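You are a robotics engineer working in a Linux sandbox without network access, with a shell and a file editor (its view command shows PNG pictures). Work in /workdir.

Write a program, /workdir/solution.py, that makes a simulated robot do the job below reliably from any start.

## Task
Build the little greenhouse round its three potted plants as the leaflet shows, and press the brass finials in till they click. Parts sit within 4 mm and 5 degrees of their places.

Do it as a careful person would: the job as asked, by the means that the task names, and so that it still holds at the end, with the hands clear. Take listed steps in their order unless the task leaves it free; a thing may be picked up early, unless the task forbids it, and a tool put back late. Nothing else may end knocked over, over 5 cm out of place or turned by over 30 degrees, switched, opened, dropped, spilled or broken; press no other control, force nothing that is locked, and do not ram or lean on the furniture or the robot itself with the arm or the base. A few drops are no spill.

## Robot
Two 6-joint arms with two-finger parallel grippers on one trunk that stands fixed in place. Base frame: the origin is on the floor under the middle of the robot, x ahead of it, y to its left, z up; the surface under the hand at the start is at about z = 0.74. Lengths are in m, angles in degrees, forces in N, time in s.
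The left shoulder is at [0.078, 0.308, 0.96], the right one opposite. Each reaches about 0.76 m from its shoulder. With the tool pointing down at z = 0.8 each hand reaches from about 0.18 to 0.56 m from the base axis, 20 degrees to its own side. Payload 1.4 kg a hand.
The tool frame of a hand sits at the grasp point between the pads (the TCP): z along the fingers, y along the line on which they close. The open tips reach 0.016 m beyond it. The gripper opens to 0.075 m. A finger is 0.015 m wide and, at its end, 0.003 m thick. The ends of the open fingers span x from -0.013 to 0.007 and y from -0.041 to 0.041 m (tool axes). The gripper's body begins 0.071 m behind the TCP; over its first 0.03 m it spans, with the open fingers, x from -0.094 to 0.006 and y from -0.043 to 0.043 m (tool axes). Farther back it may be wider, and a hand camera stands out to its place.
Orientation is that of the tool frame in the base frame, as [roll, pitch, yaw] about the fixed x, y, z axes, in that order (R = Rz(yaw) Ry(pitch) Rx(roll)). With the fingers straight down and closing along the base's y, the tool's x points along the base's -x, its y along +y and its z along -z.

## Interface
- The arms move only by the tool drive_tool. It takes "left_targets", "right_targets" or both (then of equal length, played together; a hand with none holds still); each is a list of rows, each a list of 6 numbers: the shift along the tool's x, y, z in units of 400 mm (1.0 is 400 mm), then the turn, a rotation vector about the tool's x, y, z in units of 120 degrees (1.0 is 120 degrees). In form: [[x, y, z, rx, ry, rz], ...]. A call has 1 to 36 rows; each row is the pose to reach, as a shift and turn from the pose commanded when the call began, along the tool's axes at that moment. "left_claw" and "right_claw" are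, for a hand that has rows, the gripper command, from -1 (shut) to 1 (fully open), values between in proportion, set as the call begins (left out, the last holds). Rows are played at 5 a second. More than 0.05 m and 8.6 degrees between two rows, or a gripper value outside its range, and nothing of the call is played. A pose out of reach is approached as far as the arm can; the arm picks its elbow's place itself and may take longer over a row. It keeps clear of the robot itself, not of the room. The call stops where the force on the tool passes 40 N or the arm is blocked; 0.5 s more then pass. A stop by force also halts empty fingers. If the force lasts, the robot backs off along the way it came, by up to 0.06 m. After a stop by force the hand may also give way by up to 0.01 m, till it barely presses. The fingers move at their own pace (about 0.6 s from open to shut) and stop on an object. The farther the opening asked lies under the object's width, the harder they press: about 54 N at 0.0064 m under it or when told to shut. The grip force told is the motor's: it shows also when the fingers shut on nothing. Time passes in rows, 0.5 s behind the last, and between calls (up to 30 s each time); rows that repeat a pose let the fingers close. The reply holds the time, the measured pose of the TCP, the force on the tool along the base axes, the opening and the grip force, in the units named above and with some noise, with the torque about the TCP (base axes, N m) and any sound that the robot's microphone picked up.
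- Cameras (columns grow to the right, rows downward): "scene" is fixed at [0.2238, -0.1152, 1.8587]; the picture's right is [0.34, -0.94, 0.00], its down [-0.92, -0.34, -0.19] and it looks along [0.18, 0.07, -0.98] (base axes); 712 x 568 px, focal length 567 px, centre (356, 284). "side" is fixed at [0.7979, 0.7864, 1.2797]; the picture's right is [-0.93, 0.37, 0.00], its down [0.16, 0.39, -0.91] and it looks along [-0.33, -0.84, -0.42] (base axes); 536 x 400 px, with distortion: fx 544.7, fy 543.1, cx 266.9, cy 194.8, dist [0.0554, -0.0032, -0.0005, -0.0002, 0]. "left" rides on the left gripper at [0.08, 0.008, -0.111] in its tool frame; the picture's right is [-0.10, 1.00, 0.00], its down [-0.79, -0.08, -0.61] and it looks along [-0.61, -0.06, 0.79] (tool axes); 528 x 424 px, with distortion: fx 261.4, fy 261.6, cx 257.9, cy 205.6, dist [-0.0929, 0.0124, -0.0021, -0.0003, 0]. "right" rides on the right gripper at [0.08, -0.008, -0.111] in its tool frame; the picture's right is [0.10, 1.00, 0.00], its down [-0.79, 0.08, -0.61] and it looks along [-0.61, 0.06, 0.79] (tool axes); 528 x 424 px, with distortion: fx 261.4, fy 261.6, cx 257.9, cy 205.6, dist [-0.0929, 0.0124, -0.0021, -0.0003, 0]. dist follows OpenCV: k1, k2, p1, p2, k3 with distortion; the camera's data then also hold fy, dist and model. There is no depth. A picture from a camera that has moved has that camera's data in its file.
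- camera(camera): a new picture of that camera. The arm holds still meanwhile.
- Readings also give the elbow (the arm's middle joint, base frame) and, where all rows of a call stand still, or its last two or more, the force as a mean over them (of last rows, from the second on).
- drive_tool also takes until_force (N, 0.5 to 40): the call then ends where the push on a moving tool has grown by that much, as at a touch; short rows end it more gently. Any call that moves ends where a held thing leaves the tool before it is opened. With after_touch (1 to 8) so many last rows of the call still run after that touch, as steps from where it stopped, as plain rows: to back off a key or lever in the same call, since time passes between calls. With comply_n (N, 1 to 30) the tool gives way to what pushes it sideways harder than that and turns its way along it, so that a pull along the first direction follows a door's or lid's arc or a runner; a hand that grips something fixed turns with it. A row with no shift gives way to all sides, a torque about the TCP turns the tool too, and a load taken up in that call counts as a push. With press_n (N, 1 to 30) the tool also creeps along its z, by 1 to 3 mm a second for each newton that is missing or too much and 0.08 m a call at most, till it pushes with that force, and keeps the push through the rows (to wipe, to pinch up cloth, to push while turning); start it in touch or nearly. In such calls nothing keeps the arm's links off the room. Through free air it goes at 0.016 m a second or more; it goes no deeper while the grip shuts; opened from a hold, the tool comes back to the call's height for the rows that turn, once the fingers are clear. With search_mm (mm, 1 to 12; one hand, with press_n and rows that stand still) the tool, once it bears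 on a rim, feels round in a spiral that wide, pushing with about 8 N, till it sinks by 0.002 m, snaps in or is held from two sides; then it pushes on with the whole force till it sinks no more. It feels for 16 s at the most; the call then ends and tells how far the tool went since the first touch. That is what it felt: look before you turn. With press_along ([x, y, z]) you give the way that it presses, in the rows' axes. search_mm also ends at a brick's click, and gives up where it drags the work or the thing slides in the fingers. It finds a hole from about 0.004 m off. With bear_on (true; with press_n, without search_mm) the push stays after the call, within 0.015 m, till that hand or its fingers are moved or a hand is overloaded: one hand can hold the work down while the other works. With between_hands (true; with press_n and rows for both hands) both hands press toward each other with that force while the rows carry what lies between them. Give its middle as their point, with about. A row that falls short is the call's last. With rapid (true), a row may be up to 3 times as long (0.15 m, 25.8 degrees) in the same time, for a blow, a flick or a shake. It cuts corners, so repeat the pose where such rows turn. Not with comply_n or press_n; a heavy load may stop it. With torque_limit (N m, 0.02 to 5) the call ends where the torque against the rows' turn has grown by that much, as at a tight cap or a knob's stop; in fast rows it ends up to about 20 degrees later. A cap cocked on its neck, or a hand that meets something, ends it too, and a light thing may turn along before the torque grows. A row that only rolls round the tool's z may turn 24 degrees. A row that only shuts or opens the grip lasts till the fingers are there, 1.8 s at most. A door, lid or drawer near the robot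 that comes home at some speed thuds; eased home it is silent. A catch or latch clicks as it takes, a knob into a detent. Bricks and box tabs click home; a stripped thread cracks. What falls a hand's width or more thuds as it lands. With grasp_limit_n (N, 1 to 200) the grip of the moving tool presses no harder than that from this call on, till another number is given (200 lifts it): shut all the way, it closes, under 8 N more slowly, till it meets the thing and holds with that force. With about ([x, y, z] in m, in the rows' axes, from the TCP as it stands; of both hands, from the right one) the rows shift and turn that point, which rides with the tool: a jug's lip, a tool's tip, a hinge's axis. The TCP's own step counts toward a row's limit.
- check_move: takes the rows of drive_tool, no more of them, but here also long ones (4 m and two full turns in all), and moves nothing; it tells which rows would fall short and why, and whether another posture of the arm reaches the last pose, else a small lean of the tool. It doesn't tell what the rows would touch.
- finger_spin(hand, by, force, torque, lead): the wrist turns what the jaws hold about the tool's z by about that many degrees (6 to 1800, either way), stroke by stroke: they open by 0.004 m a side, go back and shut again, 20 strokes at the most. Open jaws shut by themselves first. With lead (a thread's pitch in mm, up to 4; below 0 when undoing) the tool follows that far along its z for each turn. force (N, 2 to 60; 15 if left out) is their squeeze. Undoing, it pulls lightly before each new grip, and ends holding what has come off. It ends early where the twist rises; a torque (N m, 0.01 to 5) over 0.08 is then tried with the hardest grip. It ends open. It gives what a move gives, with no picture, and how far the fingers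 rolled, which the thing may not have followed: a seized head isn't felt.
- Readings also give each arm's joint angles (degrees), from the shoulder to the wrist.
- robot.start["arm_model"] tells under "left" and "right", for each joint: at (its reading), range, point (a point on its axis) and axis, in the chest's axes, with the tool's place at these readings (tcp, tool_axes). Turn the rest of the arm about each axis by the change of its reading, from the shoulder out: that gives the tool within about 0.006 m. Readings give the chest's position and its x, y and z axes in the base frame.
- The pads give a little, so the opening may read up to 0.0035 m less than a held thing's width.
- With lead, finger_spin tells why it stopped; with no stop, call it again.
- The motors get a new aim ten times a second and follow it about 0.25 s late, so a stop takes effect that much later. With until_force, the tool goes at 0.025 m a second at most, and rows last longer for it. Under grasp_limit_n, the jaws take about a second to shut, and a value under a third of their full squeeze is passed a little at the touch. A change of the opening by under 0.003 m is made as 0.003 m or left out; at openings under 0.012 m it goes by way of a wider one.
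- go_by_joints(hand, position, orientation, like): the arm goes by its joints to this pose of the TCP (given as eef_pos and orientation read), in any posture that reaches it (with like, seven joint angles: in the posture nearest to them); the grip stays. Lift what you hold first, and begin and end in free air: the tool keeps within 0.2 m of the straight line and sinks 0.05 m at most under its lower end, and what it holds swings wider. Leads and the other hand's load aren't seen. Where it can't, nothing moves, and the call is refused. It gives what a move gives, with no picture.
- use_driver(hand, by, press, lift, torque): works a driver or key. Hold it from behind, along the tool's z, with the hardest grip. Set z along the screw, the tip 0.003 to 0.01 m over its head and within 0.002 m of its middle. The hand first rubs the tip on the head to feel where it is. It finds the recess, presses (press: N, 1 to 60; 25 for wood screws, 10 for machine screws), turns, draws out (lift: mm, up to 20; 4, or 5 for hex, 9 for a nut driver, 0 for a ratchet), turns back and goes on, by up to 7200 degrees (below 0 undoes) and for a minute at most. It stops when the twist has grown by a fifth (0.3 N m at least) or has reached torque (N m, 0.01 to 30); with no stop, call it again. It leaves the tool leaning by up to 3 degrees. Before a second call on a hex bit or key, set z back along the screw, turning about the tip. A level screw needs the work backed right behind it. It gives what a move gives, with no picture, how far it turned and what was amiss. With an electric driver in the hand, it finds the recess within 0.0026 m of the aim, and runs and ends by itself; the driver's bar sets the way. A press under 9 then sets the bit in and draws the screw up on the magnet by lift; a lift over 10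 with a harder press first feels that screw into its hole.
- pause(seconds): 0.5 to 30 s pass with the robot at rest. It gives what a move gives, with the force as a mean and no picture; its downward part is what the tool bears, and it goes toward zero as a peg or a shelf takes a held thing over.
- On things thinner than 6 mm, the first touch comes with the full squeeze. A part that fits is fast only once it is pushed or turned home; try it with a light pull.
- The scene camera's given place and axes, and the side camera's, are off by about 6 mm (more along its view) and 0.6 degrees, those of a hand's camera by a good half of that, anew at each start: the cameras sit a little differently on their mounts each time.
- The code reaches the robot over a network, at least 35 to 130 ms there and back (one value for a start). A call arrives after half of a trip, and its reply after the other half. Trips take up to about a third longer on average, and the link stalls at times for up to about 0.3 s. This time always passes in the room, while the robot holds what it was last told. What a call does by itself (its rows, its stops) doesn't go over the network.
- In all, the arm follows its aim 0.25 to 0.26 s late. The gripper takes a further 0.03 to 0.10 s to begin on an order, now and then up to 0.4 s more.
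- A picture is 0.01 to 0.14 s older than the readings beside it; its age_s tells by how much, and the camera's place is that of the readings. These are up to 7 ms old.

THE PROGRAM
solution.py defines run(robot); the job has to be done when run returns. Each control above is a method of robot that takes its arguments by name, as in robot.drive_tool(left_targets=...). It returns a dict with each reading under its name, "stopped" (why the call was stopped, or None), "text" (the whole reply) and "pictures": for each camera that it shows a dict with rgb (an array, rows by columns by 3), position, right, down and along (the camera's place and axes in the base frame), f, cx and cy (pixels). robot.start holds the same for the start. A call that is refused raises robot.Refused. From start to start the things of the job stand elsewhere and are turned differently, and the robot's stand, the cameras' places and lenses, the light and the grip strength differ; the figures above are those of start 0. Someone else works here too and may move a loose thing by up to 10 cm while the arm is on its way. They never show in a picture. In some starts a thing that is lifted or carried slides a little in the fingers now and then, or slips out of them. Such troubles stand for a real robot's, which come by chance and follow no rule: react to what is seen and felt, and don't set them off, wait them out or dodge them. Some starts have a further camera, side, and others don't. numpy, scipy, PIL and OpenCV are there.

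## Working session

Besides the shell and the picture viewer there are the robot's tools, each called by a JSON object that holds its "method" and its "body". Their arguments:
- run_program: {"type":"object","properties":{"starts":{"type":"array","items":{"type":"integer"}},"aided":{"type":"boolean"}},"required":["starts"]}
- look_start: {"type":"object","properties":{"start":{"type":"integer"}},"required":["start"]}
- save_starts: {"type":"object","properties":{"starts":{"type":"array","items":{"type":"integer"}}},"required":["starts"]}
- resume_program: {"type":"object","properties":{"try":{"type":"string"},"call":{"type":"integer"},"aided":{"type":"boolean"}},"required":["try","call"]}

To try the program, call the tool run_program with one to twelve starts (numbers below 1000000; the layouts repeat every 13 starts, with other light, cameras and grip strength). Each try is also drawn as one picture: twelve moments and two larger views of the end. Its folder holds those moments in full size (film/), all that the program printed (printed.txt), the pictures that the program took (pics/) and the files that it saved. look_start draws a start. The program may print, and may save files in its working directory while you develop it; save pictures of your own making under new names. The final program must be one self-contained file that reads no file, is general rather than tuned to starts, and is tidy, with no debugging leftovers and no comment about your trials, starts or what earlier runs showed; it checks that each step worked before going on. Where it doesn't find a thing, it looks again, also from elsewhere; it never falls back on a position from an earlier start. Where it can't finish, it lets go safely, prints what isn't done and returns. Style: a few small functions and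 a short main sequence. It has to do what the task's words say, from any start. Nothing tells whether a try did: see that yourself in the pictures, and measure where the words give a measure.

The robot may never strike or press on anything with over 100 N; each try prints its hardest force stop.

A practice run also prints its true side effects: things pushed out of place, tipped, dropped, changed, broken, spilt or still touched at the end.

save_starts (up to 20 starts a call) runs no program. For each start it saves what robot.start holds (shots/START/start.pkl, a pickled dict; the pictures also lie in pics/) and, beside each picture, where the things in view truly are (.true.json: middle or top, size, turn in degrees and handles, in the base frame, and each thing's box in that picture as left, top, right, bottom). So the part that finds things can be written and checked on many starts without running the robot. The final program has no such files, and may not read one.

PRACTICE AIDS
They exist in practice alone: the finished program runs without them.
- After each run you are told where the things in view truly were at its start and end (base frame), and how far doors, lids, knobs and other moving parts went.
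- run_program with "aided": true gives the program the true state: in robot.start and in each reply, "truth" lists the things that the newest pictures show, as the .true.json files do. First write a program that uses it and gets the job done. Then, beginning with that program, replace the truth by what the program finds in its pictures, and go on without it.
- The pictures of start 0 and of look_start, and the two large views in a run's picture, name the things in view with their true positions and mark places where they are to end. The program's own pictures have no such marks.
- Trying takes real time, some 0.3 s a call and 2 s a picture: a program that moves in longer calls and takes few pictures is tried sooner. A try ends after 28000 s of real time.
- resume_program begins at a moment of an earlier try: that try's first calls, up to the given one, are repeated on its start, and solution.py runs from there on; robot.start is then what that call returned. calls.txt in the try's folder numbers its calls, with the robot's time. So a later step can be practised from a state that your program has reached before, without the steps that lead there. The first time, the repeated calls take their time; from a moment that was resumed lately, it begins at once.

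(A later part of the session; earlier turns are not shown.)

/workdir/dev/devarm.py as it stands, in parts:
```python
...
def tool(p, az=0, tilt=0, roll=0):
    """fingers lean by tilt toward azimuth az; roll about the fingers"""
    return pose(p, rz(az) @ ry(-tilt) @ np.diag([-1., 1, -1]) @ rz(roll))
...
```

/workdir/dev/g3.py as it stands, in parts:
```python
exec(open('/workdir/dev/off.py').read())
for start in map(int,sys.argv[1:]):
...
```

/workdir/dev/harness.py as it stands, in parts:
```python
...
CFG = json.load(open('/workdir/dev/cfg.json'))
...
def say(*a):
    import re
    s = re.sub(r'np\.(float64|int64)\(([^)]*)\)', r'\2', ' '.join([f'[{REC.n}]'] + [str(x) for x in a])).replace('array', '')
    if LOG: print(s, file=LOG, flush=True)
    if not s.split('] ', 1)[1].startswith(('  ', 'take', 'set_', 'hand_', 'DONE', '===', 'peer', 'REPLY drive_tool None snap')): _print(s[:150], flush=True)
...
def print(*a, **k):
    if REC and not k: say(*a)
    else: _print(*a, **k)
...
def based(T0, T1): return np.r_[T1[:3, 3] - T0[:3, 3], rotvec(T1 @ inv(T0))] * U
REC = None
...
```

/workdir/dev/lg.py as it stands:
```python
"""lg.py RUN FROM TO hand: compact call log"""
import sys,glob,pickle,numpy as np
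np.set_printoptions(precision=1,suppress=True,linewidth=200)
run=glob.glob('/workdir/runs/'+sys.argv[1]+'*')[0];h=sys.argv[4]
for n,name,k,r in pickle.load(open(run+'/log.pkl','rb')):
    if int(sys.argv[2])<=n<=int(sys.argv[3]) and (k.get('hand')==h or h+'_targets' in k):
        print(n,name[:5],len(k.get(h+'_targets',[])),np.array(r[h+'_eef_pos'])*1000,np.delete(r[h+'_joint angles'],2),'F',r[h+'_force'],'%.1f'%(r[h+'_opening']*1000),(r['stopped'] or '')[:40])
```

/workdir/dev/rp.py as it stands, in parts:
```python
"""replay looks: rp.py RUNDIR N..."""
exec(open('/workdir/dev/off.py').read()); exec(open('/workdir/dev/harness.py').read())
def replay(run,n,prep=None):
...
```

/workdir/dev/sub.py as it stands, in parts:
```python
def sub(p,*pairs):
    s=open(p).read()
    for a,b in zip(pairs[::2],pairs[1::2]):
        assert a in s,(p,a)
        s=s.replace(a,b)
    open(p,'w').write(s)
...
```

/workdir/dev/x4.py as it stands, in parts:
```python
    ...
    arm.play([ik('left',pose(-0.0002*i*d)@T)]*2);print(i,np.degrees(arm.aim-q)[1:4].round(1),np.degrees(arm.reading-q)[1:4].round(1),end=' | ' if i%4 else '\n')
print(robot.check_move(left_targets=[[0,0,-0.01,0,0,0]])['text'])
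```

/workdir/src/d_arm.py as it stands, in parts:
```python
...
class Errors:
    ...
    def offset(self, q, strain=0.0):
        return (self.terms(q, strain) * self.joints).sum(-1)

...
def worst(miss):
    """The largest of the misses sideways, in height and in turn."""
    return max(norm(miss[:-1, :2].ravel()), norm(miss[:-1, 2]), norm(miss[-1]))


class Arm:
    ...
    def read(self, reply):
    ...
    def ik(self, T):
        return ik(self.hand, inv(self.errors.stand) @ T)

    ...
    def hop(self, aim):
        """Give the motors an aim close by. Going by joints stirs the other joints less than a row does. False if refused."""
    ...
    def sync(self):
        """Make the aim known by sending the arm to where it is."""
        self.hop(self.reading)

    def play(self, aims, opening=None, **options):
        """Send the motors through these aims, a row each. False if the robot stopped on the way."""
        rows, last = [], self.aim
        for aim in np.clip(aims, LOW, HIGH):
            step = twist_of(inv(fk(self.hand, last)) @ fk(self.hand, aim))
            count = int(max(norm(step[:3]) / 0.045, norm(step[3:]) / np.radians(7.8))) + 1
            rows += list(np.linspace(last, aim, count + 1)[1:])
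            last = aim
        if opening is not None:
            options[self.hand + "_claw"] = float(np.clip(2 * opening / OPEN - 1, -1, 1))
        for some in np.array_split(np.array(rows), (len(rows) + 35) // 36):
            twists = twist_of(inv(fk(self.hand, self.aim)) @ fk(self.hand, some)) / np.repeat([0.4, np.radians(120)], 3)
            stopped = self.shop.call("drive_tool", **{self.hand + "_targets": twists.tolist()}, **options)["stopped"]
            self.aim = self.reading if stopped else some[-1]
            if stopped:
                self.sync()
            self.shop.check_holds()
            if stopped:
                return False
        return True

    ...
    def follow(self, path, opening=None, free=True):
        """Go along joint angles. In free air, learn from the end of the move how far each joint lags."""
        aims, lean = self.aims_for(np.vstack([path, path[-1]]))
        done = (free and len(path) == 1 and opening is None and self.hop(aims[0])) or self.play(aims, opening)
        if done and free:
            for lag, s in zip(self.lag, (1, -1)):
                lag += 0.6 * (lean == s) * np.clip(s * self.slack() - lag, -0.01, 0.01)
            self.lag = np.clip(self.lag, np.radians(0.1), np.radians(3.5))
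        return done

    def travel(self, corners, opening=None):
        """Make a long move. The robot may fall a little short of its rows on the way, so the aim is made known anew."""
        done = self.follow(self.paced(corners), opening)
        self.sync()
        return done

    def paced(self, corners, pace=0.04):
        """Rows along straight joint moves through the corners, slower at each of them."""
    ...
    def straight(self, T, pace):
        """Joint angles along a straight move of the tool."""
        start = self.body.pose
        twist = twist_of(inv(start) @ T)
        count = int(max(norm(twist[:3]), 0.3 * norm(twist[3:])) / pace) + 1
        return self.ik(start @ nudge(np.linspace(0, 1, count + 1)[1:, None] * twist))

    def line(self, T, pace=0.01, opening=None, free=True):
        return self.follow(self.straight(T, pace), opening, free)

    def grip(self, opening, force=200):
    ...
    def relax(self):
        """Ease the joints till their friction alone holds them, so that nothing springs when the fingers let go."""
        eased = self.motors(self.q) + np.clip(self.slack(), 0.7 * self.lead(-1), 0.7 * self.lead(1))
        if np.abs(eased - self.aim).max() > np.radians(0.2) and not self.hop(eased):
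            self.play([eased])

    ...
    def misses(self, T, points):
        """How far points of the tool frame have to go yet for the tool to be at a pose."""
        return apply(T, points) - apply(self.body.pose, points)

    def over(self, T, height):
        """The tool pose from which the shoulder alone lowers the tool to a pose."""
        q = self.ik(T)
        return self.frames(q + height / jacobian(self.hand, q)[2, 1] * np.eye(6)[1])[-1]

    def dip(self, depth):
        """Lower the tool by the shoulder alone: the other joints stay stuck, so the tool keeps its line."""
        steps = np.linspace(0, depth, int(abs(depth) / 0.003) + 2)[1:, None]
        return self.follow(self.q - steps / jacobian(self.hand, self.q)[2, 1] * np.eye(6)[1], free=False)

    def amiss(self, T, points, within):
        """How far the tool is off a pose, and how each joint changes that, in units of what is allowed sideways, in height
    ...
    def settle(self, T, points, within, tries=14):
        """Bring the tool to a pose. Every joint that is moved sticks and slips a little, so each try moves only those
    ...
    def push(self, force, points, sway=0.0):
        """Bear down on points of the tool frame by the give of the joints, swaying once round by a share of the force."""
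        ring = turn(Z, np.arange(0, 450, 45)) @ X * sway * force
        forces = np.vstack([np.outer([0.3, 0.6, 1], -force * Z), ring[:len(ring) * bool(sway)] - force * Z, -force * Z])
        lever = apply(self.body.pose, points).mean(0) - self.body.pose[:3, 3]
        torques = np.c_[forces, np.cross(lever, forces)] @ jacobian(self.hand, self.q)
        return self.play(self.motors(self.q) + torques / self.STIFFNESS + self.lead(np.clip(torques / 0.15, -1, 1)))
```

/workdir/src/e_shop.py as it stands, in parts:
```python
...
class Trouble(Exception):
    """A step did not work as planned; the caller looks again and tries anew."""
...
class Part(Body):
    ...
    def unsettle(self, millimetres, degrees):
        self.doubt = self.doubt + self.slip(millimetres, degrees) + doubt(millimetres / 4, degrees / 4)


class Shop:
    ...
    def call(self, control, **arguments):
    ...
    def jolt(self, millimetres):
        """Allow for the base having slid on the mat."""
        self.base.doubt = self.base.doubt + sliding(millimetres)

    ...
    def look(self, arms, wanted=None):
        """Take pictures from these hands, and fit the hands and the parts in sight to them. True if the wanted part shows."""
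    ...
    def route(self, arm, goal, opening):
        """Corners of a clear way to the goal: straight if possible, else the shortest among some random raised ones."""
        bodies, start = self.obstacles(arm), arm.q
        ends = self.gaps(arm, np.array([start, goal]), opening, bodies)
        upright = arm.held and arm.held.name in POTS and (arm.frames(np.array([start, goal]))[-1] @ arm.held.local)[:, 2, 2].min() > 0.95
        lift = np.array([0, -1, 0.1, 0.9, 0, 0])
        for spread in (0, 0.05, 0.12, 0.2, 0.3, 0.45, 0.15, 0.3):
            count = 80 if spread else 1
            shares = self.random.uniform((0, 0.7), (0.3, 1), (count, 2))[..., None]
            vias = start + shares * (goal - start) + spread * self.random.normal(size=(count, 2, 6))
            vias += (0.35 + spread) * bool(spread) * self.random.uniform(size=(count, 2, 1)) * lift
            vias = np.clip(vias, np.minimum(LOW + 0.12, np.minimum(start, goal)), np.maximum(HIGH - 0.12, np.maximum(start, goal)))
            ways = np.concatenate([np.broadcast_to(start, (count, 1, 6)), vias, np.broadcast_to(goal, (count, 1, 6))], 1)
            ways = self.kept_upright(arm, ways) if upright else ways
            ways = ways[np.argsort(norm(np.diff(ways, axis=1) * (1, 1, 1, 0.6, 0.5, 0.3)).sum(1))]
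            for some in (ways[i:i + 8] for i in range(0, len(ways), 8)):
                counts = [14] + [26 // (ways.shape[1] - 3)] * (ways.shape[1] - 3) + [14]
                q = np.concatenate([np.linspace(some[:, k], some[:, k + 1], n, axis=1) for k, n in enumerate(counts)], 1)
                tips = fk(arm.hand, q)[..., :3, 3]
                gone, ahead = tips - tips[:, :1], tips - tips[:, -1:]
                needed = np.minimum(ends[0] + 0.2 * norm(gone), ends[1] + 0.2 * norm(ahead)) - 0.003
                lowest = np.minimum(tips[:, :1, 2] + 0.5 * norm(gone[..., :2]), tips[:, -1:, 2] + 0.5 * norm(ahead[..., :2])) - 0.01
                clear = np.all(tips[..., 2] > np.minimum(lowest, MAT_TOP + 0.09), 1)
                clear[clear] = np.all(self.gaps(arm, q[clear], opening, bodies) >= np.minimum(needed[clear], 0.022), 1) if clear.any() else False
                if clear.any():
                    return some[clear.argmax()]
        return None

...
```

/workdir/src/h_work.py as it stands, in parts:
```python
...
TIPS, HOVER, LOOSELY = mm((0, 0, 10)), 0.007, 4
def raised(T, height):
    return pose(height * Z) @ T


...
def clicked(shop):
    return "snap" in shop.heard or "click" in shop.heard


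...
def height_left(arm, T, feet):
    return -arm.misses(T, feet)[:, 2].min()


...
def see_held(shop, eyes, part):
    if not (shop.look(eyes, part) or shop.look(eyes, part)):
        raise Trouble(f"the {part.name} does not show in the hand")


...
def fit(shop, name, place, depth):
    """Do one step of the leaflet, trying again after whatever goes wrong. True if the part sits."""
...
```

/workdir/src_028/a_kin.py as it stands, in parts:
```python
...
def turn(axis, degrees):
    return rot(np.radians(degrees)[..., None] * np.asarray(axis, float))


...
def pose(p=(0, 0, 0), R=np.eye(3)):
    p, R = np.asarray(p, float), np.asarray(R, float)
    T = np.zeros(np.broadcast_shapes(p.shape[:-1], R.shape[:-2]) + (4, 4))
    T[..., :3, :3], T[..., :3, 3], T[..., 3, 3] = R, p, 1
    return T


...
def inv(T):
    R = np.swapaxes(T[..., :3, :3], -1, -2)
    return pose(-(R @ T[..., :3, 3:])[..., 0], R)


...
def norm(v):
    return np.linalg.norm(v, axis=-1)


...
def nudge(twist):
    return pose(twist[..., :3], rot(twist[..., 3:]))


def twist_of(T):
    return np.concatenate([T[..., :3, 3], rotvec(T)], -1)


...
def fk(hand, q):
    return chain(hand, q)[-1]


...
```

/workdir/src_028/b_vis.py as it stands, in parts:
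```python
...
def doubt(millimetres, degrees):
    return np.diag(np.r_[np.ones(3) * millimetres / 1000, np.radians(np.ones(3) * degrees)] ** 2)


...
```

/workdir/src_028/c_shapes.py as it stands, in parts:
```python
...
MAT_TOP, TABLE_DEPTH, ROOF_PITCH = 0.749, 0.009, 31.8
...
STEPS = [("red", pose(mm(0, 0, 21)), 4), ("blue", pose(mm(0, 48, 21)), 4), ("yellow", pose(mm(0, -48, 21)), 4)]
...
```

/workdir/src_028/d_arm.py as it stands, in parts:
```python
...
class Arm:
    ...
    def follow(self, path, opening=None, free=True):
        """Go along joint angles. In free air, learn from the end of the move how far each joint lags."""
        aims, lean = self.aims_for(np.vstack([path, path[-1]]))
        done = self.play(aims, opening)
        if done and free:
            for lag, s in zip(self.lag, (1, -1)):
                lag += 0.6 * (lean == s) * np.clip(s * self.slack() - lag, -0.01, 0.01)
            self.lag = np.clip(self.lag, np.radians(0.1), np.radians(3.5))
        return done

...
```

```bash
cd /workdir && python dev/lg.py 029_start15 380 394 left; cat > /tmp/t.py <<'EOF'
exec(open('/workdir/dev/off.py').read()); exec(open('/workdir/dev/harness.py').read())
L=pickle.load(open('/workdir/runs/029_start15/log.pkl','rb'))
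for n,name,k,r in L:
    if n==386 or n==384: print(n,k, r['text'][:100])
    if n in(388,389):
        rows=np.array(k['left_targets'])*np.repeat([.4,np.radians(120)],3)
        if n==388:T0=fk('left',np.radians([55,0,-5,75,0,0]))
        T=T0@nudge(rows);q=ik('left',T)
        for i in range(0,len(T),3):print(n,i,T[i,:3,3]*1000,np.degrees(q[i]))
        T0=T[-1];print(r['text'][-200:])
EOF
cat dev/off.py; python /tmp/t.py
```

```text
384 drive 7 [470.6 -29.4 905.3] [ 35.4  54.1  42.9  67.2  67.3 -54.5] F [-4.9, 3.5, -2.2] 29.2 
385 drive 29 [ 224.7  545.8 1070.3] [-55.2  -0.6  84.2  76.2  91.2  -2.4] F [2.5, 2.3, 1.2] 29.2 
386 go_by 0 [ 225.1  545.2 1069.4] [-55.1  -0.6  84.3  76.1  91.1  -2.3] F [0.1, -0.3, -0.8] 29.2 
388 drive 28 [  78.1  123.5 1452. ] [-20.6 -26.1  32.5  82.8  17.9  94.7] F [1.3, -2.9, -2.3] 21.2 
389 drive 28 [ 131.8  145.7 1455.1] [ -3.2 -21.5  34.8  79.6  37.9  95.6] F [0.2, 0.4, -3.4] 21.2 
390 go_by 0 [ 131.3  144.7 1454.3] [ -3.2 -21.4  35.   79.6  37.   95.4] F [0.8, -0.3, -1.1] 21.2 
392 drive 26 [ 224.8  552.1 1053.4] [-55.6   2.1  85.1  75.4  91.4  -2.9] F [0.5, -0.1, 1.0] 21.2 
393 go_by 0 [ 225.2  551.9 1053.2] [-55.5   2.1  85.1  75.4  91.4  -3.1] F [0.8, -0.7, -0.1] 21.2 
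"""offline shop from saved starts"""
import time,sys,pickle,json,glob
for f in sorted(glob.glob('/workdir/src/[a-h]_*.py')): exec(compile(open(f).read(),f,'exec'))
np.set_printoptions(precision=2,suppress=True,linewidth=200)
NAMES={'corner post':'post','wide pane':'wide','narrow pane':'narrow','gable':'gable','eaves frame':'eaves','ridge bar':'ridge','roof pane':'roof','small aloe pot':'blue','small moss pot':'red','small houseleek pot':'yellow'}
def truth(start):
    T={}
    for f in glob.glob(f'/workdir/shots/{start%13}/pics/*.true.json'):
        for t in json.load(open(f))['things']: T[(t['name'],tuple(t['centre']))]=t
    w=max(t['centre'] for t in T.values() if t['name']=='wide pane')
    K=pose((w[0]-.11,w[1]-.225,.749))
    return K,[(NAMES[t['name']],inv(K)@pose((*t['centre'][:2],t['foot_top_z'][0]),turn(Z,t['yaw']+90.))) for t in T.values()]
class Fake:
    def __init__(s,start): s.start=pickle.load(open(f'/workdir/shots/{start%13}/start.pkl','rb'))
def offline(start):
    shop=Shop(Fake(start));K,L=truth(start);shop.mat.put(None,K)
    shop.parts=[Part(n,shop.mat,pose(p),doubt(.5,.5)) for n,p in RACKED]+[Part(n,shop.mat,T,doubt(1,1)) for n,T in L if n in LOOSE]
    rng=np.random.default_rng(start)
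    for n in ('roof','roof','finial','finial')[sum(p.name=='roof' for p in shop.parts):]:
        while 1:
            T=pose((rng.uniform(-.22,.1),rng.uniform(-.35,.35),.006*(n=='finial')),turn(Z,rng.uniform(0,360))@(turn(Y,90.) if n=='finial' else np.eye(3)))
            if clearance(carried(pose(.012*Z)@K@T,KINDS[n].balls)[None],shop.standing())[0]>.008:break
        shop.parts.append(Part(n,shop.mat,T,doubt(1,1)))
    return shop
def overlay(view,bodies,scene,s=2):
    im=cv2.resize(np.clip(view.rgb[...,::-1],0,255).astype(np.uint8),None,fx=s,fy=s,interpolation=cv2.INTER_CUBIC)
    for o in outlines([view],bodies,scene,3/s*1.5):
        for u in o.pixels(): cv2.circle(im,tuple(((u+.5)*s*16-8).astype(int)),8,(255,0,255),-1,cv2.LINE_AA,4)
    return im
def parked(start):
    L=pickle.load(open(f'/workdir/runs/009_start{start}/log.pkl','rb'));shop=Shop(Fake(start))
    for a in shop.arms: a.reading=a.aim=L[a.hand,0.075][2];a.update()
    return shop,L
def real(start):
    shop=Shop(Fake(start));K,L=truth(start);shop.mat.put(None,K)
    shop.parts=[Part(n,shop.mat,T,doubt(1,1)) for n,T in pickle.load(open(f'/workdir/dev/found{start}.pkl','rb'))]
    return shop
384 {'left_targets': [[-0.012171803084528171, 0.0021071623705790077, -0.020527579171920052, -0.006799716288338447, 0.005177052639618646, -0.0014362184371564976], [-0.009981610137162061, 0.0004123959400398336, -0.020563239942289757, -0.0023909293960440625, 0.008142408324170344, -0.003445197627699954], [0.020340077902961662, -0.009031148666334698, 0.022030779187237615, 0.016544128758565806, 0.021301962042365643, -0.013031194724619815], [0.013610785114432367, -0.007876708161677348, 0.009020651703389448, 0.01651204999721247, 0.021106924463604487, -0.01272768245774483], [0.006881843278873645, -0.006728289443256874, -0.00399695584609866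, 0.016471617782317875, 0.02090628911496307, -0.012419925417697169], [0.0001536257801448837, -0.005587415033035115, -0.01702329710164735, 0.01642159720760063, 0.02069922817457196, -0.012107275820448002], [0.0001536257801448837, -0.005587415033035115, -0.01702329710164735, 0.01642159720760063, 0.02069922817457196, -0.012107275820448002]]} time: 617.5
left_eef_pos: [0.4706, -0.0294, 0.9053]
left_orientation: [179.5, 27.4, 86.8]
left_force
386 {'hand': 'left', 'position': [0.22467042693828415, 0.5458037050176472, 1.0703011596172651], 'orientation': [177.94123091311803, 20.147705171778416, -127.38788828855517], 'like': [-55.16227835919452, -0.5912704231240593, 0.0, 84.19144778833368, 76.18446076930479, 91.17884441974508, -2.394529574415931]} time: 624.6
left_eef_pos: [0.2251, 0.5452, 1.0694]
left_orientation: [178.0, 20.0, -127.4]
left_forc
388 0 [ 245.1  543.2 1062.7] [54.2  2.1 -6.8 75.7 -3.2  1.8]
388 3 [ 293.   529.2 1075.2] [ 52.8   6.9 -13.6  77.6 -18.7   8.9]
388 6 [ 341.2  510.1 1096.8] [ 51.1  12.2 -21.   79.6 -35.8  16.5]
388 9 [ 348.6  482.3 1143.8] [ 49.5   7.3 -23.5  79.5 -39.8   9.6]
388 12 [ 356.3  412.5 1229.4] [ 44.2  -0.1 -29.2  78.5 -46.1 -11.7]
388 15 [ 332.7  331.9 1310.7] [ 38.9  -7.8 -34.4  77.2 -52.5 -33.3]
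388 18 [ 275.4  250.2 1379.1] [ 33.7 -16.  -38.7  75.4 -59.  -55. ]
388 21 [ 187.7  177.4 1427.3] [ 29.5 -24.7 -42.   73.1 -66.5 -76.8]
388 24 [  83.2  124.5 1449.4] [-157.8   -6.4  -35.7  229.9   70.4   81.8]
388 27 [  92.1  129.3 1453.9] [-159.2   -7.4  -36.6  230.9   69.6   79.8]
t_elbow: [0.069, -0.3138, 1.224]
left joints allow a turn about the tool's z of: [10.0, -20.0]
chest position: [0.0002, -0.0001, 0.9599]
chest axes: [[1.0, 0.0, 0.0], [0.0, 1.0, 0.0], [0.0, 0.0, 1.0]]
389 0 [ 118.9  140.7 1455.4] [-161.3   -9.7  -38.1  231.6   66.3   81.2]
389 3 [ 209.6  175.6 1451.4] [ 21.2 -17.8 -45.7  70.  -66.8 -97.2]
389 6 [ 316.8  207.2 1419.9] [ 17.8  -3.8 -48.4  71.2 -61.  -95.3]
389 9 [ 415.7  226.6 1361.2] [ 14.9  10.1 -51.3  72.2 -55.8 -93.7]
389 12 [ 499.5  234.1 1279. ] [ 12.1  24.  -54.4  73.4 -50.6 -92.2]
389 15 [ 562.4  231.1 1178.1] [  9.3  37.8 -57.6  74.5 -45.4 -90.8]
389 18 [ 600.   220.2 1064.4] [  6.6  51.5 -60.7  75.7 -40.2 -89.4]
389 21 [609.7 205.  944.2] [  3.8  64.9 -63.4  76.6 -35.  -88.1]
389 24 [591.8 189.6 828.9] [  1.2  77.2 -64.8  77.  -30.1 -86.9]
389 27 [586.3 187.3 810.1] [  0.7  79.1 -64.9  77.  -29.3 -86.7]
ght_elbow: [0.069, -0.3138, 1.224]
left joints allow a turn about the tool's z of: [10.0, 0.0]
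chest position: [0.0002, -0.0001, 0.9599]
chest axes: [[1.0, 0.0, 0.0], [0.0, 1.0, 0.0], [0.0, 0.0, 1.0]]
```

```bash
cd /workdir && cat > /tmp/ed.py <<'EOF'
import sys; sys.path.insert(0,'/workdir/dev')
from sub import *
A='/workdir/src/d_arm.py'; E='/workdir/src/e_shop.py'; H='/workdir/src/h_work.py'; G='/workdir/src/g_find.py'
sub(A,'''        done = (free and len(path) == 1 and opening is None and self.hop(aims[0])) or self.play(aims, opening)
''','''        done = self.play(aims, opening)
''','''        done = self.follow(self.paced(corners), opening)
        self.sync()
        return done
''','''        path = self.paced(corners)
        for some in np.array_split(path, (len(path) + 31) // 32):
            done = self.follow(some, opening) and np.abs(self.q - some[-1]).max() < np.radians(12)
            self.sync()
            if not done:
                break
        return done
''','''            step = twist_of(inv(fk(self.hand, last)) @ fk(self.hand, aim))
            count = int(max(norm(step[:3]) / 0.045, norm(step[3:]) / np.radians(7.8))) + 1
''','''            T = fk(self.hand, np.linspace(last, aim, 5))
            steps = 4 * twist_of(inv(T[:-1]) @ T[1:])
            count = int(max(norm(steps[:, :3]).max() / 0.046, norm(steps[:, 3:]).max() / np.radians(7.9))) + 1
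''','''        return self.follow(self.straight(T, pace), opening, free)
''','''        path = self.straight(T, pace)
        if np.abs(np.diff(np.vstack([self.q, path]), axis=0)).max() > np.radians(30):
            raise Trouble(f"the {self.hand} arm can't go straight there")
        return self.follow(path, opening, free)
''')
sub(E,'''                clear = np.all(tips[..., 2] > np.minimum(lowest, MAT_TOP + 0.09), 1)
''','''                clear = np.all((tips[..., 2] > np.minimum(lowest, MAT_TOP + 0.09)) & (q[..., 1] > min(start[1], goal[1], 0) - 0.2), 1)
''')
EOF
python /tmp/ed.py && cat > dev/x8.py <<'EOF'
import re
def feel(arm, radius):
    down = -arm.body.pose[2, :3]
    r = arm.shop.call("drive_tool", **{arm.hand + "_targets": [[0] * 6] * 2}, press_n=4, search_mm=radius, press_along=down.tolist())
    say('  FEEL', r['stopped'], [l for l in r['text'].split('\n') if not re.match(r'(left|right)_|time|chest', l)])
    arm.sync()
def wipe(arm, T, radius):
    s = np.linspace(0, 1, 34)[1:]
    off = turn(Z, 1000 * s) @ X * radius * np.minimum(1.6 * s, np.minimum(1, 8 * (1 - s)))[:, None]
    arm.follow(arm.ik(pose(off) @ T), free=False)
def trial(shop, arm, eyes, tool, depth, offset, method):
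    part, bite = arm.held, min(depth, 0.005); within = (part.kind.leeway, 0.003, 0.022); guess = pose(offset); B = shop.base.local; L = part.local
    for _ in range(3):
        feet, T = part.feet(), arm.over(guess @ tool(depth), HOVER)
        if worst(arm.amiss(T, feet, within)[0]) < 1.3: break
        near = norm(arm.misses(T, feet)).max() < 0.006
        if arm.settle(T, feet, within) and near: break
        see_held(shop, eyes, part)
    feet, T = part.feet(), tool(depth - bite); res = 'direct'
    for more in (0, 0.002):
        arm.dip(more + height_left(arm, T, feet))
        if height_left(arm, T, feet) < bite / 2: break
    else:
        h = height_left(arm, T, feet); t = REC.t
        if method == 'feel': feel(arm, 4)
        else: wipe(arm, guess @ raised(T, h - 0.004), 0.003)
        res = '%s %.1f->%.1f %.0fs' % (method, h * 1000, height_left(arm, T, feet) * 1000, REC.t - t)
    m = arm.misses(T, feet).mean(0) * 1000
    arm.line(arm.over(tool(depth), HOVER + 0.002), 0.004, free=False)
    if height_left(arm, tool(depth), feet) < 0.002: arm.dip(-0.008)
    part.unsettle(1.5, 2); shop.jolt(1.5); see_held(shop, eyes, part)
    say('  TRIAL', part.name, offset[:2] * 1000, res, 'at', -m[:2], 'base %.1f' % (norm(based(B, shop.base.local)[:3])), 'slid %.1f %.1f' % tuple(norm((twist_of(inv(L) @ part.local) * U).reshape(2, 3))))
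enter0 = enter; seen = Counter()
def enter1(shop, arm, eyes, tool, depth):
    name = arm.held.name
    if not (name in ('wide', 'narrow') and depth > 0.11):
        seen[name] += 1
        if seen[name] == 1 and name in CFG['tests']:
            for k, (r, a) in enumerate([(0, 0), (1, 90), (1, 0), (2, 270), (2, 180), (2, 90), (2, 0), (3, 225), (3, 45)]):
                trial(shop, arm, eyes, tool, depth, turn(Z, a * 1.) @ X * r / 1000, ('wipe', 'feel')[(k + (shop.mat.pose[1, 3] > 0.01)) % 2])
    return enter0(shop, arm, eyes, tool, depth)
globals()['enter'] = enter1
def press1(shop, arm, eyes, tool):
    ridge = [p for p in shop.parts if p.name == 'ridge'][0]; say('closing axis', arm.body.pose[:3, 1])
    for force in (3, 6, 8, 10, 12, 14):
        z = arm.body.pose[2, 3]; arm.push(force, arm.held.feet()); ridge.doubt = doubt(1.5, 3); shop.look([eyes[-1]], ridge); say('RIDGE', force, based(ridge.home, ridge.local), ridge.shown)
        if clicked(shop) or z - arm.body.pose[2, 3] > 0.008: break
    arm.relax(); return clicked(shop)
globals()['press'] = press1
for i in CFG['steps']:
    name, place, depth = STEPS[i]; say(f'=== {i} {name} t={REC.t:.0f}')
    if not fit(shop, name, place, depth / 1000): say('FAILED'); break
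EOF
echo '{"extra": "/workdir/dev/x8.py", "steps": [3,4,5,6,8,9,11,12,13,14,15,16], "tests": ["post","wide","narrow","eaves","gable","ridge","finial"]}' > dev/cfg.json; python dev/build.py dev/harness.py && python -c "import solution"
```

```text
(no output)
```

{"method": "run_program", "body": {"starts": [14,22,18,24]}}

```text
start 14: the program ran to its end; ended at 2413 s after 1618 calls; force stops 0; side effects: none; picture: runs/030_start14/film.png
truly, at the start (base frame, m): small aloe pot middle [0.343, -0.107, 0.778], turned -30.0 degrees; small moss pot middle [0.261, 0.081, 0.778], turned -154.0 degrees; small houseleek pot middle [0.302, -0.008, 0.778], turned 85.0 degrees; corner post middle [0.56, 0.35, 0.816], turned -90.0 degrees; corner post middle [0.5, 0.35, 0.816], turned -90.0 degrees; corner post middle [0.44, 0.35, 0.816], turned -90.0 degrees; corner post middle [0.38, 0.35, 0.816], turned -90.0 degrees; wide pane middle [0.57, 0.21, 0.798], turned -90.0 degrees; narrow pane middle [0.466, 0.21, 0.798], turned -90.0 degrees; wide pane middle [0.518, 0.21, 0.798], turned -90.0 degrees; narrow pane middle [0.414, 0.21, 0.798], turned -90.0 degrees; eaves frame middle [0.525, -0.27, 0.755], turned -90.0 degrees; ridge bar middle [0.347, -0.375, 0.758], turned 0.0 degrees; gable middle [0.355, 0.21, 0.776], turned -90.0 degrees; roof pane middle [0.395, -0.24, 0.758], turned -90.0 degrees; gable middle [0.295, 0.21, 0.776], turned -90.0 degrees
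truly, at the end (base frame, m): small aloe pot middle [0.343, -0.107, 0.778], turned -30.0 degrees; small moss pot middle [0.261, 0.081, 0.778], turned -154.0 degrees; small houseleek pot middle [0.302, -0.008, 0.778], turned 85.0 degrees; corner post middle [0.415, 0.064, 0.82], turned -180.0 degrees; corner post middle [0.508, 0.065, 0.82], turned -180.0 degrees; corner post middle [0.417, -0.096, 0.82], turned -179.0 degrees; corner post middle [0.509, -0.095, 0.82], turned -180.0 degrees; wide pane middle [0.57, 0.21, 0.798], turned -90.0 degrees; narrow pane middle [0.466, 0.21, 0.798], turned -90.0 degrees; wide pane middle [0.416, -0.015, 0.819], turned -89.0 degrees; narrow pane middle [0.462, -0.095, 0.819], turned 1.0 degrees; eaves frame middle [0.462, -0.015, 0.876], turned 91.0 degrees; ridge bar middle [0.381, -0.093, 0.772], turned 131.0 degrees; gable middle [0.461, 0.051, 0.899], turned 1.0 degrees; roof pane middle [0.395, -0.24, 0.758], turned -90.0 degrees; gable middle [0.462, -0.081, 0.899], turned -179.0 degrees
[710] REPLY drive_tool stopped in row 2 (right hand): it sank and bears again, or is held from two sides; the commanded pose is now the measured one N
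[786] REPLY drive_tool stopped in row 2 (right hand): it sank and bears again, or is held from two sides; the commanded pose is now the measured one N
[801] REPLY drive_tool stopped in row 2 (right hand): it sank and bears again, or is held from two sides; the commanded pose is now the measured one N
[1240] closing axis [ 0.3 -1.   0. ]
[1242] RIDGE 3 [-17.2  -3.5   0.5  -0.4  -0.1  12. ] 0.3778179201717214
[1245] A setback: the finial does not go in.
[1274] A setback: the finial does not go in.
[1303] closing axis [ 0.3 -1.   0. ]
[1305] RIDGE 3 [-17.2  -3.5   0.5  -0.4  -0.1  12. ] 0.17691687842094264
[1308] A setback: the finial does not go in.
[1334] closing axis [ 0.2 -1.   0. ]
[1336] RIDGE 3 [-17.2  -3.5   0.5  -0.4  -0.1  12. ] 0.3338306077736329
[1339] A setback: the finial does not go in.
[1396] A setback: the finial does not go in.
[1421] closing axis [-0.  1.  0.]
[1423] RIDGE 3 [-17.2  -3.5   0.5  -0.4  -0.1  12. ] 0.21675935204486133
[1426] A setback: the finial does not go in.
[1444] closing axis [ 0.5  0.9 -0. ]
[1446] RIDGE 3 [-17.2  -3.5   0.5  -0.4  -0.1  12. ] 0.3065434617515946
[1449] A setback: the finial does not go in.
[1473] closing axis [-0.3  1.   0. ]
[1475] RIDGE 3 [-17.2  -3.5   0.5  -0.4  -0.1  12. ] 0.23037462389587018
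[1478] A setback: the finial does not go in.
[1499] closing axis [0.9 0.5 0. ]
[1501] RIDGE 3 [-17.2  -3.5   0.5  -0.4  -0.1  12. ] 0.24395484565181555
[1504] A setback: the finial does not go in.
[1524] closing axis [ 0.3  1.  -0. ]
[1526] RIDGE 3 [-17.4  -3.3   0.7  -2.   -0.4  10.9] 0.35710411581941304
[1529] A setback: the finial does not go in.
[1555] closing axis [-0.2  1.  -0. ]
[1557] RIDGE 3 [-17.4  -3.3   0.7  -2.   -0.4  10.9] 0.1757433845353436
[1560] A setback: the finial does not go in.
[1575] closing axis [0.9 0.5 0. ]
[1577] RIDGE 3 [-21.7   2.5   0.8  -2.8  -0.6  17.6] 0.3866062849776309
[1580] A setback: the finial does not go in.
[1602] closing axis [0.9 0.5 0. ]
[1604] RIDGE 3 [-21.7   2.5   0.8  -2.8  -0.6  17.6] 0.32836433661613323
[1607] A setback: the finial does not go in.
[1618] FAILED
[1618] END 10 t=2413 real=2269

start 22: the program ran to its end; ended at 2558 s after 1721 calls; force stops 0; side effects: gh finial1 is still touched; picture: runs/030_start22/film.png
truly, at the start (base frame, m): small aloe pot middle [0.271, 0.096, 0.778], turned -54.0 degrees; small moss pot middle [0.247, -0.067, 0.778], turned -82.0 degrees; small houseleek pot middle [0.443, 0.176, 0.778], turned -101.0 degrees; corner post middle [0.56, 0.4, 0.816], turned -90.0 degrees; corner post middle [0.5, 0.4, 0.816], turned -90.0 degrees; corner post middle [0.44, 0.4, 0.816], turned -90.0 degrees; corner post middle [0.38, 0.4, 0.816], turned -90.0 degrees; wide pane middle [0.57, 0.26, 0.798], turned -90.0 degrees; narrow pane middle [0.466, 0.26, 0.798], turned -90.0 degrees; wide pane middle [0.518, 0.26, 0.798], turned -90.0 degrees; narrow pane middle [0.414, 0.26, 0.798], turned -90.0 degrees; eaves frame middle [0.525, -0.22, 0.755], turned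 -90.0 degrees; ridge bar middle [0.347, -0.325, 0.758], turned 0.0 degrees; gable middle [0.355, 0.26, 0.776], turned -90.0 degrees; roof pane middle [0.395, -0.19, 0.758], turned -90.0 degrees; gable middle [0.295, 0.26, 0.776], turned -90.0 degrees
truly, at the end (base frame, m): small aloe pot middle [0.271, 0.096, 0.778], turned -54.0 degrees; small moss pot middle [0.247, -0.067, 0.778], turned -82.0 degrees; small houseleek pot middle [0.443, 0.176, 0.778], turned -101.0 degrees; corner post middle [0.415, 0.116, 0.82], turned -180.0 degrees; corner post middle [0.507, 0.116, 0.82], turned 0.0 degrees; corner post middle [0.416, -0.045, 0.82], turned -179.0 degrees; corner post middle [0.508, -0.044, 0.82], turned -90.0 degrees; wide pane middle [0.571, 0.26, 0.798], turned -90.0 degrees; narrow pane middle [0.463, -0.044, 0.819], turned -179.0 degrees; wide pane middle [0.416, 0.036, 0.819], turned -89.0 degrees; narrow pane middle [0.415, 0.26, 0.798], turned -90.0 degrees; eaves frame middle [0.462, 0.036, 0.876], turned -90.0 degrees; ridge bar middle [0.552, -0.03, 0.768], turned -66.0 degrees; gable middle [0.462, -0.03, 0.899], turned 0.0 degrees; roof pane middle [0.395, -0.19, 0.758], turned -90.0 degrees; gable middle [0.462, 0.102, 0.899], turned 0.0 degrees
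ars again, or is held from two sides; the commanded pose is now the measured one No
[725] REPLY drive_tool stopped in row 2 (right hand): it sank and bears again, or is held from two sides; the commanded pose is now the measured one N
[1094] REPLY drive_tool stopped in row 2 (right hand): it sank and bears again, or is held from two sides; the commanded pose is now the measured one 
[1173] A setback: the finial is out of reach.
[1186] A setback: the finial is not where it was seen.
[1211] A setback: the finial is out of reach.
[1322] REPLY drive_tool stopped in row 2 (left hand): it sank and bears again, or is held from two sides; the commanded pose is now the measured one N
[1383] closing axis [ 0.5 -0.9  0. ]
[1385] RIDGE 3 [ 0.4 -0.7  1.  -0.2 -0.2  0.3] 0.300672695732879
[1388] A setback: the finial does not go in.
[1406] closing axis [ 0.5 -0.9  0. ]
[1408] RIDGE 3 [ 3.7  0.1  1.5 -2.4 -0.1  2.9] 0.6538677670563444
[1411] A setback: the finial does not go in.
[1434] closing axis [ 0.5 -0.9  0. ]
[1436] RIDGE 3 [ 9.6  0.7  1.7 -2.7  0.2  0.5] 0.43526459091990666
[1439] A setback: the finial does not go in.
[1512] closing axis [ 0.  1. -0.]
[1514] RIDGE 3 [ 9.6  0.7  1.7 -2.7  0.2  0.5] 0.3298620364156378
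[1517] A setback: the finial does not go in.
[1534] closing axis [-0.5  0.9 -0. ]
[1536] RIDGE 3 [ 9.6  0.7  1.7 -2.7  0.2  0.5] 0.3012875308634497
[1539] A setback: the finial does not go in.
[1558] closing axis [ 0.  1. -0.]
[1560] RIDGE 3 [ 9.6  0.7  1.7 -2.7  0.2  0.5] 0.14826628710123946
[1563] A setback: the finial does not go in.
[1586] closing axis [-0.5  0.9 -0. ]
[1588] RIDGE 3 [ 9.6  0.7  1.7 -2.7  0.2  0.5] 0.3340591863820509
[1591] A setback: the finial does not go in.
[1606] closing axis [-0.  1. -0.]
[1608] RIDGE 3 [16.6  7.8  1.7 -3.6 -0.7  0.9] 0.4175319001709541
[1611] A setback: the finial does not go in.
[1637] closing axis [-0.9  0.5 -0. ]
[1639] RIDGE 3 [28.7  8.   1.7 -3.5 -7.  -0.6] 0.3844937138434713
[1642] A setback: the finial does not go in.
[1664] closing axis [-1.  -0.3 -0. ]
[1666] RIDGE 3 [28.7  8.   1.7 -3.5 -7.  -0.6] 0.13592604041916823
[1669] A setback: the finial does not go in.
[1692] closing axis [ 0.5  0.9 -0. ]
[1694] RIDGE 3 [28.7  8.   1.7 -3.5 -7.  -0.6] 0.23335021403229322
[1697] A setback: the finial does not go in.
[1716] closing axis [-1.  -0.3  0. ]
[1718] RIDGE 3 [28.2  6.2  1.8 -3.8 -7.8 -6.2] 0.37460269161768806
[1721] A setback: the finial does not go in.
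[1721] FAILED
[1721] END 10 t=2558 real=2297

start 18: the program ran to its end; ended at 3497 s after 2271 calls; force stops 0; side effects: none; picture: runs/030_start18/film.png
truly, at the start (base frame, m): small aloe pot middle [0.368, -0.23, 0.778], turned -20.0 degrees; small moss pot middle [0.277, 0.371, 0.769], turned 80.0 degrees; small houseleek pot middle [0.539, -0.196, 0.778], turned -105.0 degrees; corner post middle [0.61, 0.35, 0.816], turned -90.0 degrees; corner post middle [0.55, 0.35, 0.816], turned -90.0 degrees; corner post middle [0.49, 0.35, 0.816], turned -90.0 degrees; corner post middle [0.43, 0.35, 0.816], turned -90.0 degrees; wide pane middle [0.62, 0.21, 0.798], turned -90.0 degrees; narrow pane middle [0.516, 0.21, 0.798], turned -90.0 degrees; wide pane middle [0.568, 0.21, 0.798], turned -90.0 degrees; narrow pane middle [0.464, 0.21, 0.798], turned -90.0 degrees; eaves frame middle [0.583, -0.306, 0.755], turned 179.0 degrees; ridge bar middle [0.473, -0.403, 0.758], turned -3.0 degrees; gable middle [0.405, 0.21, 0.776], turned -90.0 degrees; roof pane middle [0.445, -0.24, 0.758], turned -90.0 degrees; gable middle [0.345, 0.21, 0.776], turned -90.0 degrees
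truly, at the end (base frame, m): small aloe pot middle [0.371, -0.223, 0.778], turned -21.0 degrees; small moss pot middle [0.277, 0.371, 0.769], turned 80.0 degrees; small houseleek pot middle [0.543, -0.192, 0.778], turned -106.0 degrees; corner post middle [0.474, 0.07, 0.82], turned 179.0 degrees; corner post middle [0.566, 0.069, 0.82], turned 179.0 degrees; corner post middle [0.472, -0.09, 0.82], turned -91.0 degrees; corner post middle [0.564, -0.091, 0.82], turned -90.0 degrees; wide pane middle [0.632, 0.213, 0.798], turned -91.0 degrees; narrow pane middle [0.518, -0.09, 0.819], turned 0.0 degrees; wide pane middle [0.473, -0.009, 0.819], turned -91.0 degrees; narrow pane middle [0.476, 0.216, 0.798], turned -91.0 degrees; eaves frame middle [0.518, -0.01, 0.876], turned -91.0 degrees; ridge bar middle [0.518, -0.011, 0.921], turned 89.0 degrees; gable middle [0.519, 0.055, 0.899], turned -1.0 degrees; roof pane middle [0.448, -0.234, 0.758], turned -91.0 degrees; gable middle [0.517, -0.077, 0.899], turned 179.0 degrees
[124] REPLY drive_tool stopped in row 2 (left hand): it sank and bears again, or is held from two sides; the commanded pose is now the measured one No
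[659] A setback: the narrow does not go in.
[697] A setback: the narrow does not go in.
[759] A setback: the narrow does not go in.
[816] A setback: the narrow does not go in.
[887] A setback: the narrow does not go in.
[948] A setback: the narrow does not go in.
[1012] A setback: the narrow does not go in.
[1065] A setback: the narrow does not go in.
[1129] A setback: the narrow does not go in.
[1191] A setback: the narrow does not go in.
[1636] REPLY drive_tool stopped in row 2 (right hand): it sank and bears again, or is held from two sides; the commanded pose is now the measured one 
[2026] REPLY drive_tool stopped in row 2 (right hand): it sank and bears again, or is held from two sides; the commanded pose is now the measured one 
[2079] A setback: the finial does not go in.
[2100] closing axis [ 1.  0. -0.]
[2102] RIDGE 3 [ 3.3  1.1  2.1  2.1  0.  -1.1] 0.9134216227431743
[2104] RIDGE 6 [ 3.8  1.3  3.2  3.3  0.4 -1.5] 0.8843939772373139
[2106] RIDGE 8 [ 4.9  1.5  5.5  5.6  0.3 -2.1] 0.8408791530716673
[2108] RIDGE 10 [ 5.2  0.9  6.9  6.8  0.1 -2.3] 0.8121011935371211
[2110] RIDGE 12 [ 5.5  0.9  9.   8.5  0.3 -2.7] 0.8635530990487188
[2121] A setback: no grip on the finial leads to its place.
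[2128] A setback: no grip on the finial leads to its place.
[2141] A setback: no grip on the finial leads to its place.
[2148] A setback: no grip on the finial leads to its place.
[2261] A setback: the finial is not where it was seen.
[2271] FAILED
[2271] END 11 t=3496 real=3507

start 24: the program ran to its end; ended at 4246 s after 2955 calls; force stops 0; side effects: gh finial0 is still touched; picture: runs/030_start24/film.png
truly, at the start (base frame, m): small aloe pot middle [0.305, -0.068, 0.778], turned 89.0 degrees; small moss pot middle [0.297, 0.225, 0.778], turned -99.0 degrees; small houseleek pot middle [0.389, -0.007, 0.778], turned 7.0 degrees; corner post middle [0.61, 0.4, 0.816], turned -90.0 degrees; corner post middle [0.55, 0.4, 0.816], turned -90.0 degrees; corner post middle [0.49, 0.4, 0.816], turned -90.0 degrees; corner post middle [0.43, 0.4, 0.816], turned -90.0 degrees; wide pane middle [0.62, 0.26, 0.798], turned -90.0 degrees; narrow pane middle [0.516, 0.26, 0.798], turned -90.0 degrees; wide pane middle [0.568, 0.26, 0.798], turned -90.0 degrees; narrow pane middle [0.464, 0.26, 0.798], turned -90.0 degrees; eaves frame middle [0.575, -0.22, 0.755], turned -90.0 degrees; ridge bar middle [0.336, -0.314, 0.758], turned -5.0 degrees; gable middle [0.405, 0.26, 0.776], turned -90.0 degrees; roof pane middle [0.445, -0.19, 0.758], turned -90.0 degrees; gable middle [0.345, 0.26, 0.776], turned -90.0 degrees
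truly, at the end (base frame, m): small aloe pot middle [0.303, -0.068, 0.778], turned 90.0 degrees; small moss pot middle [0.293, 0.225, 0.778], turned -98.0 degrees; small houseleek pot middle [0.387, -0.006, 0.778], turned 7.0 degrees; corner post middle [0.455, 0.117, 0.82], turned -178.0 degrees; corner post middle [0.546, 0.12, 0.82], turned -88.0 degrees; corner post middle [0.461, -0.043, 0.82], turned 92.0 degrees; corner post middle [0.553, -0.04, 0.82], turned -178.0 degrees; wide pane middle [0.616, 0.262, 0.798], turned -90.0 degrees; narrow pane middle [0.512, 0.262, 0.798], turned -90.0 degrees; wide pane middle [0.458, 0.036, 0.819], turned -88.0 degrees; narrow pane middle [0.507, -0.041, 0.819], turned 2.0 degrees; eaves frame middle [0.504, 0.038, 0.876], turned -88.0 degrees; ridge bar middle [0.657, -0.012, 0.793], turned -175.0 degrees; gable middle [0.501, 0.104, 0.899], turned 2.0 degrees; roof pane middle [0.444, -0.189, 0.758], turned -90.0 degrees; gable middle [0.506, -0.028, 0.899], turned 2.0 degrees
[ 1.7 -1.1  5.2  3.3 -0.4 -0.7] 0.6261048068311876
[2597] RIDGE 8 [ 1.6 -1.3  5.   3.4  0.2 -0.6] 0.63577385770918
[2599] RIDGE 10 [ 1.5 -1.5  4.9  3.4  0.4 -0.6] 0.6213941119580734
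[2601] RIDGE 12 [ 1.2 -1.8  5.4  5.2  0.2 -0.8] 0.6867703275796849
[2603] RIDGE 14 [ 1.4 -1.9  5.4  4.8  0.3 -0.7] 0.6800606556667722
[2606] A setback: the finial does not go in.
[2629] A setback: the finial does not go in.
[2651] closing axis [-0.5 -0.9 -0. ]
[2653] RIDGE 3 [10.6  2.6  5.1  1.6  2.2 18.1] 0.3908722141461937
[2655] RIDGE 6 [10.6  2.6  5.1  1.6  2.2 18.1] 0.32963634700465977
[2657] RIDGE 8 [10.6  2.6  5.1  1.6  2.2 18.1] 0.20062594748913165
[2659] RIDGE 10 [10.6  2.6  5.1  1.6  2.2 18.1] 0.3329117580838704
[2661] RIDGE 12 [10.6  2.6  5.1  1.6  2.2 18.1] 0.3029528084119812
[2664] A setback: the finial does not go in.
[2688] closing axis [-0.5 -0.9 -0. ]
[2690] RIDGE 3 [10.6  2.6  5.1  1.6  2.2 18.1] 0.3135711755513286
[2693] A setback: the finial does not go in.
[2697] A setback: no clear way for the right arm.
[2725] closing axis [-0.5 -0.9 -0. ]
[2727] RIDGE 3 [19.8  3.6  5.   2.1 -0.3 15.5] 0.5071815716897021
[2730] A setback: the finial does not go in.
[2749] closing axis [-0.5 -0.9 -0. ]
[2751] RIDGE 3 [19.8  3.6  5.   2.1 -0.3 15.5] 0.18871342810052555
[2754] A setback: the finial does not go in.
[2759] A setback: no clear way for the right arm.
[2786] closing axis [-0.5 -0.9  0. ]
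[2788] RIDGE 3 [19.8  3.6  5.   2.1 -0.3 15.5] 0.19650068418267702
[2791] A setback: the finial does not go in.
[2808] closing axis [-0.5 -0.9 -0. ]
[2810] RIDGE 3 [19.8  3.6  5.   2.1 -0.3 15.5] 0.046921567719575626
[2813] A setback: the finial does not go in.
[2835] closing axis [ 1.  0. -0.]
[2837] RIDGE 3 [19.8  3.6  5.   2.1 -0.3 15.5] 0.16351963657076518
[2840] A setback: the finial does not go in.
[2863] closing axis [-0.5 -0.9 -0. ]
[2865] RIDGE 3 [19.8  3.6  5.   2.1 -0.3 15.5] 0.13718475007094327
[2868] A setback: the finial does not go in.
[2872] A setback: no clear way for the right arm.
[2895] closing axis [-0.5 -0.9 -0. ]
[2897] RIDGE 3 [19.8  3.6  5.   2.1 -0.3 15.5] 0.15714482415493314
[2900] A setback: the finial does not go in.
[2923] closing axis [-0.5 -0.9 -0. ]
[2925] RIDGE 3 [17.6  5.   4.7  0.2 -0.5  8.2] 0.37029509963194196
[2928] A setback: the finial does not go in.
[2950] closing axis [ 1.  0. -0.]
[2952] RIDGE 3 [17.6  5.   4.7  0.2 -0.5  8.2] 0.16769719521363285
[2955] A setback: the finial does not go in.
[2955] FAILED
[2955] END 10 t=4246 real=4723
```

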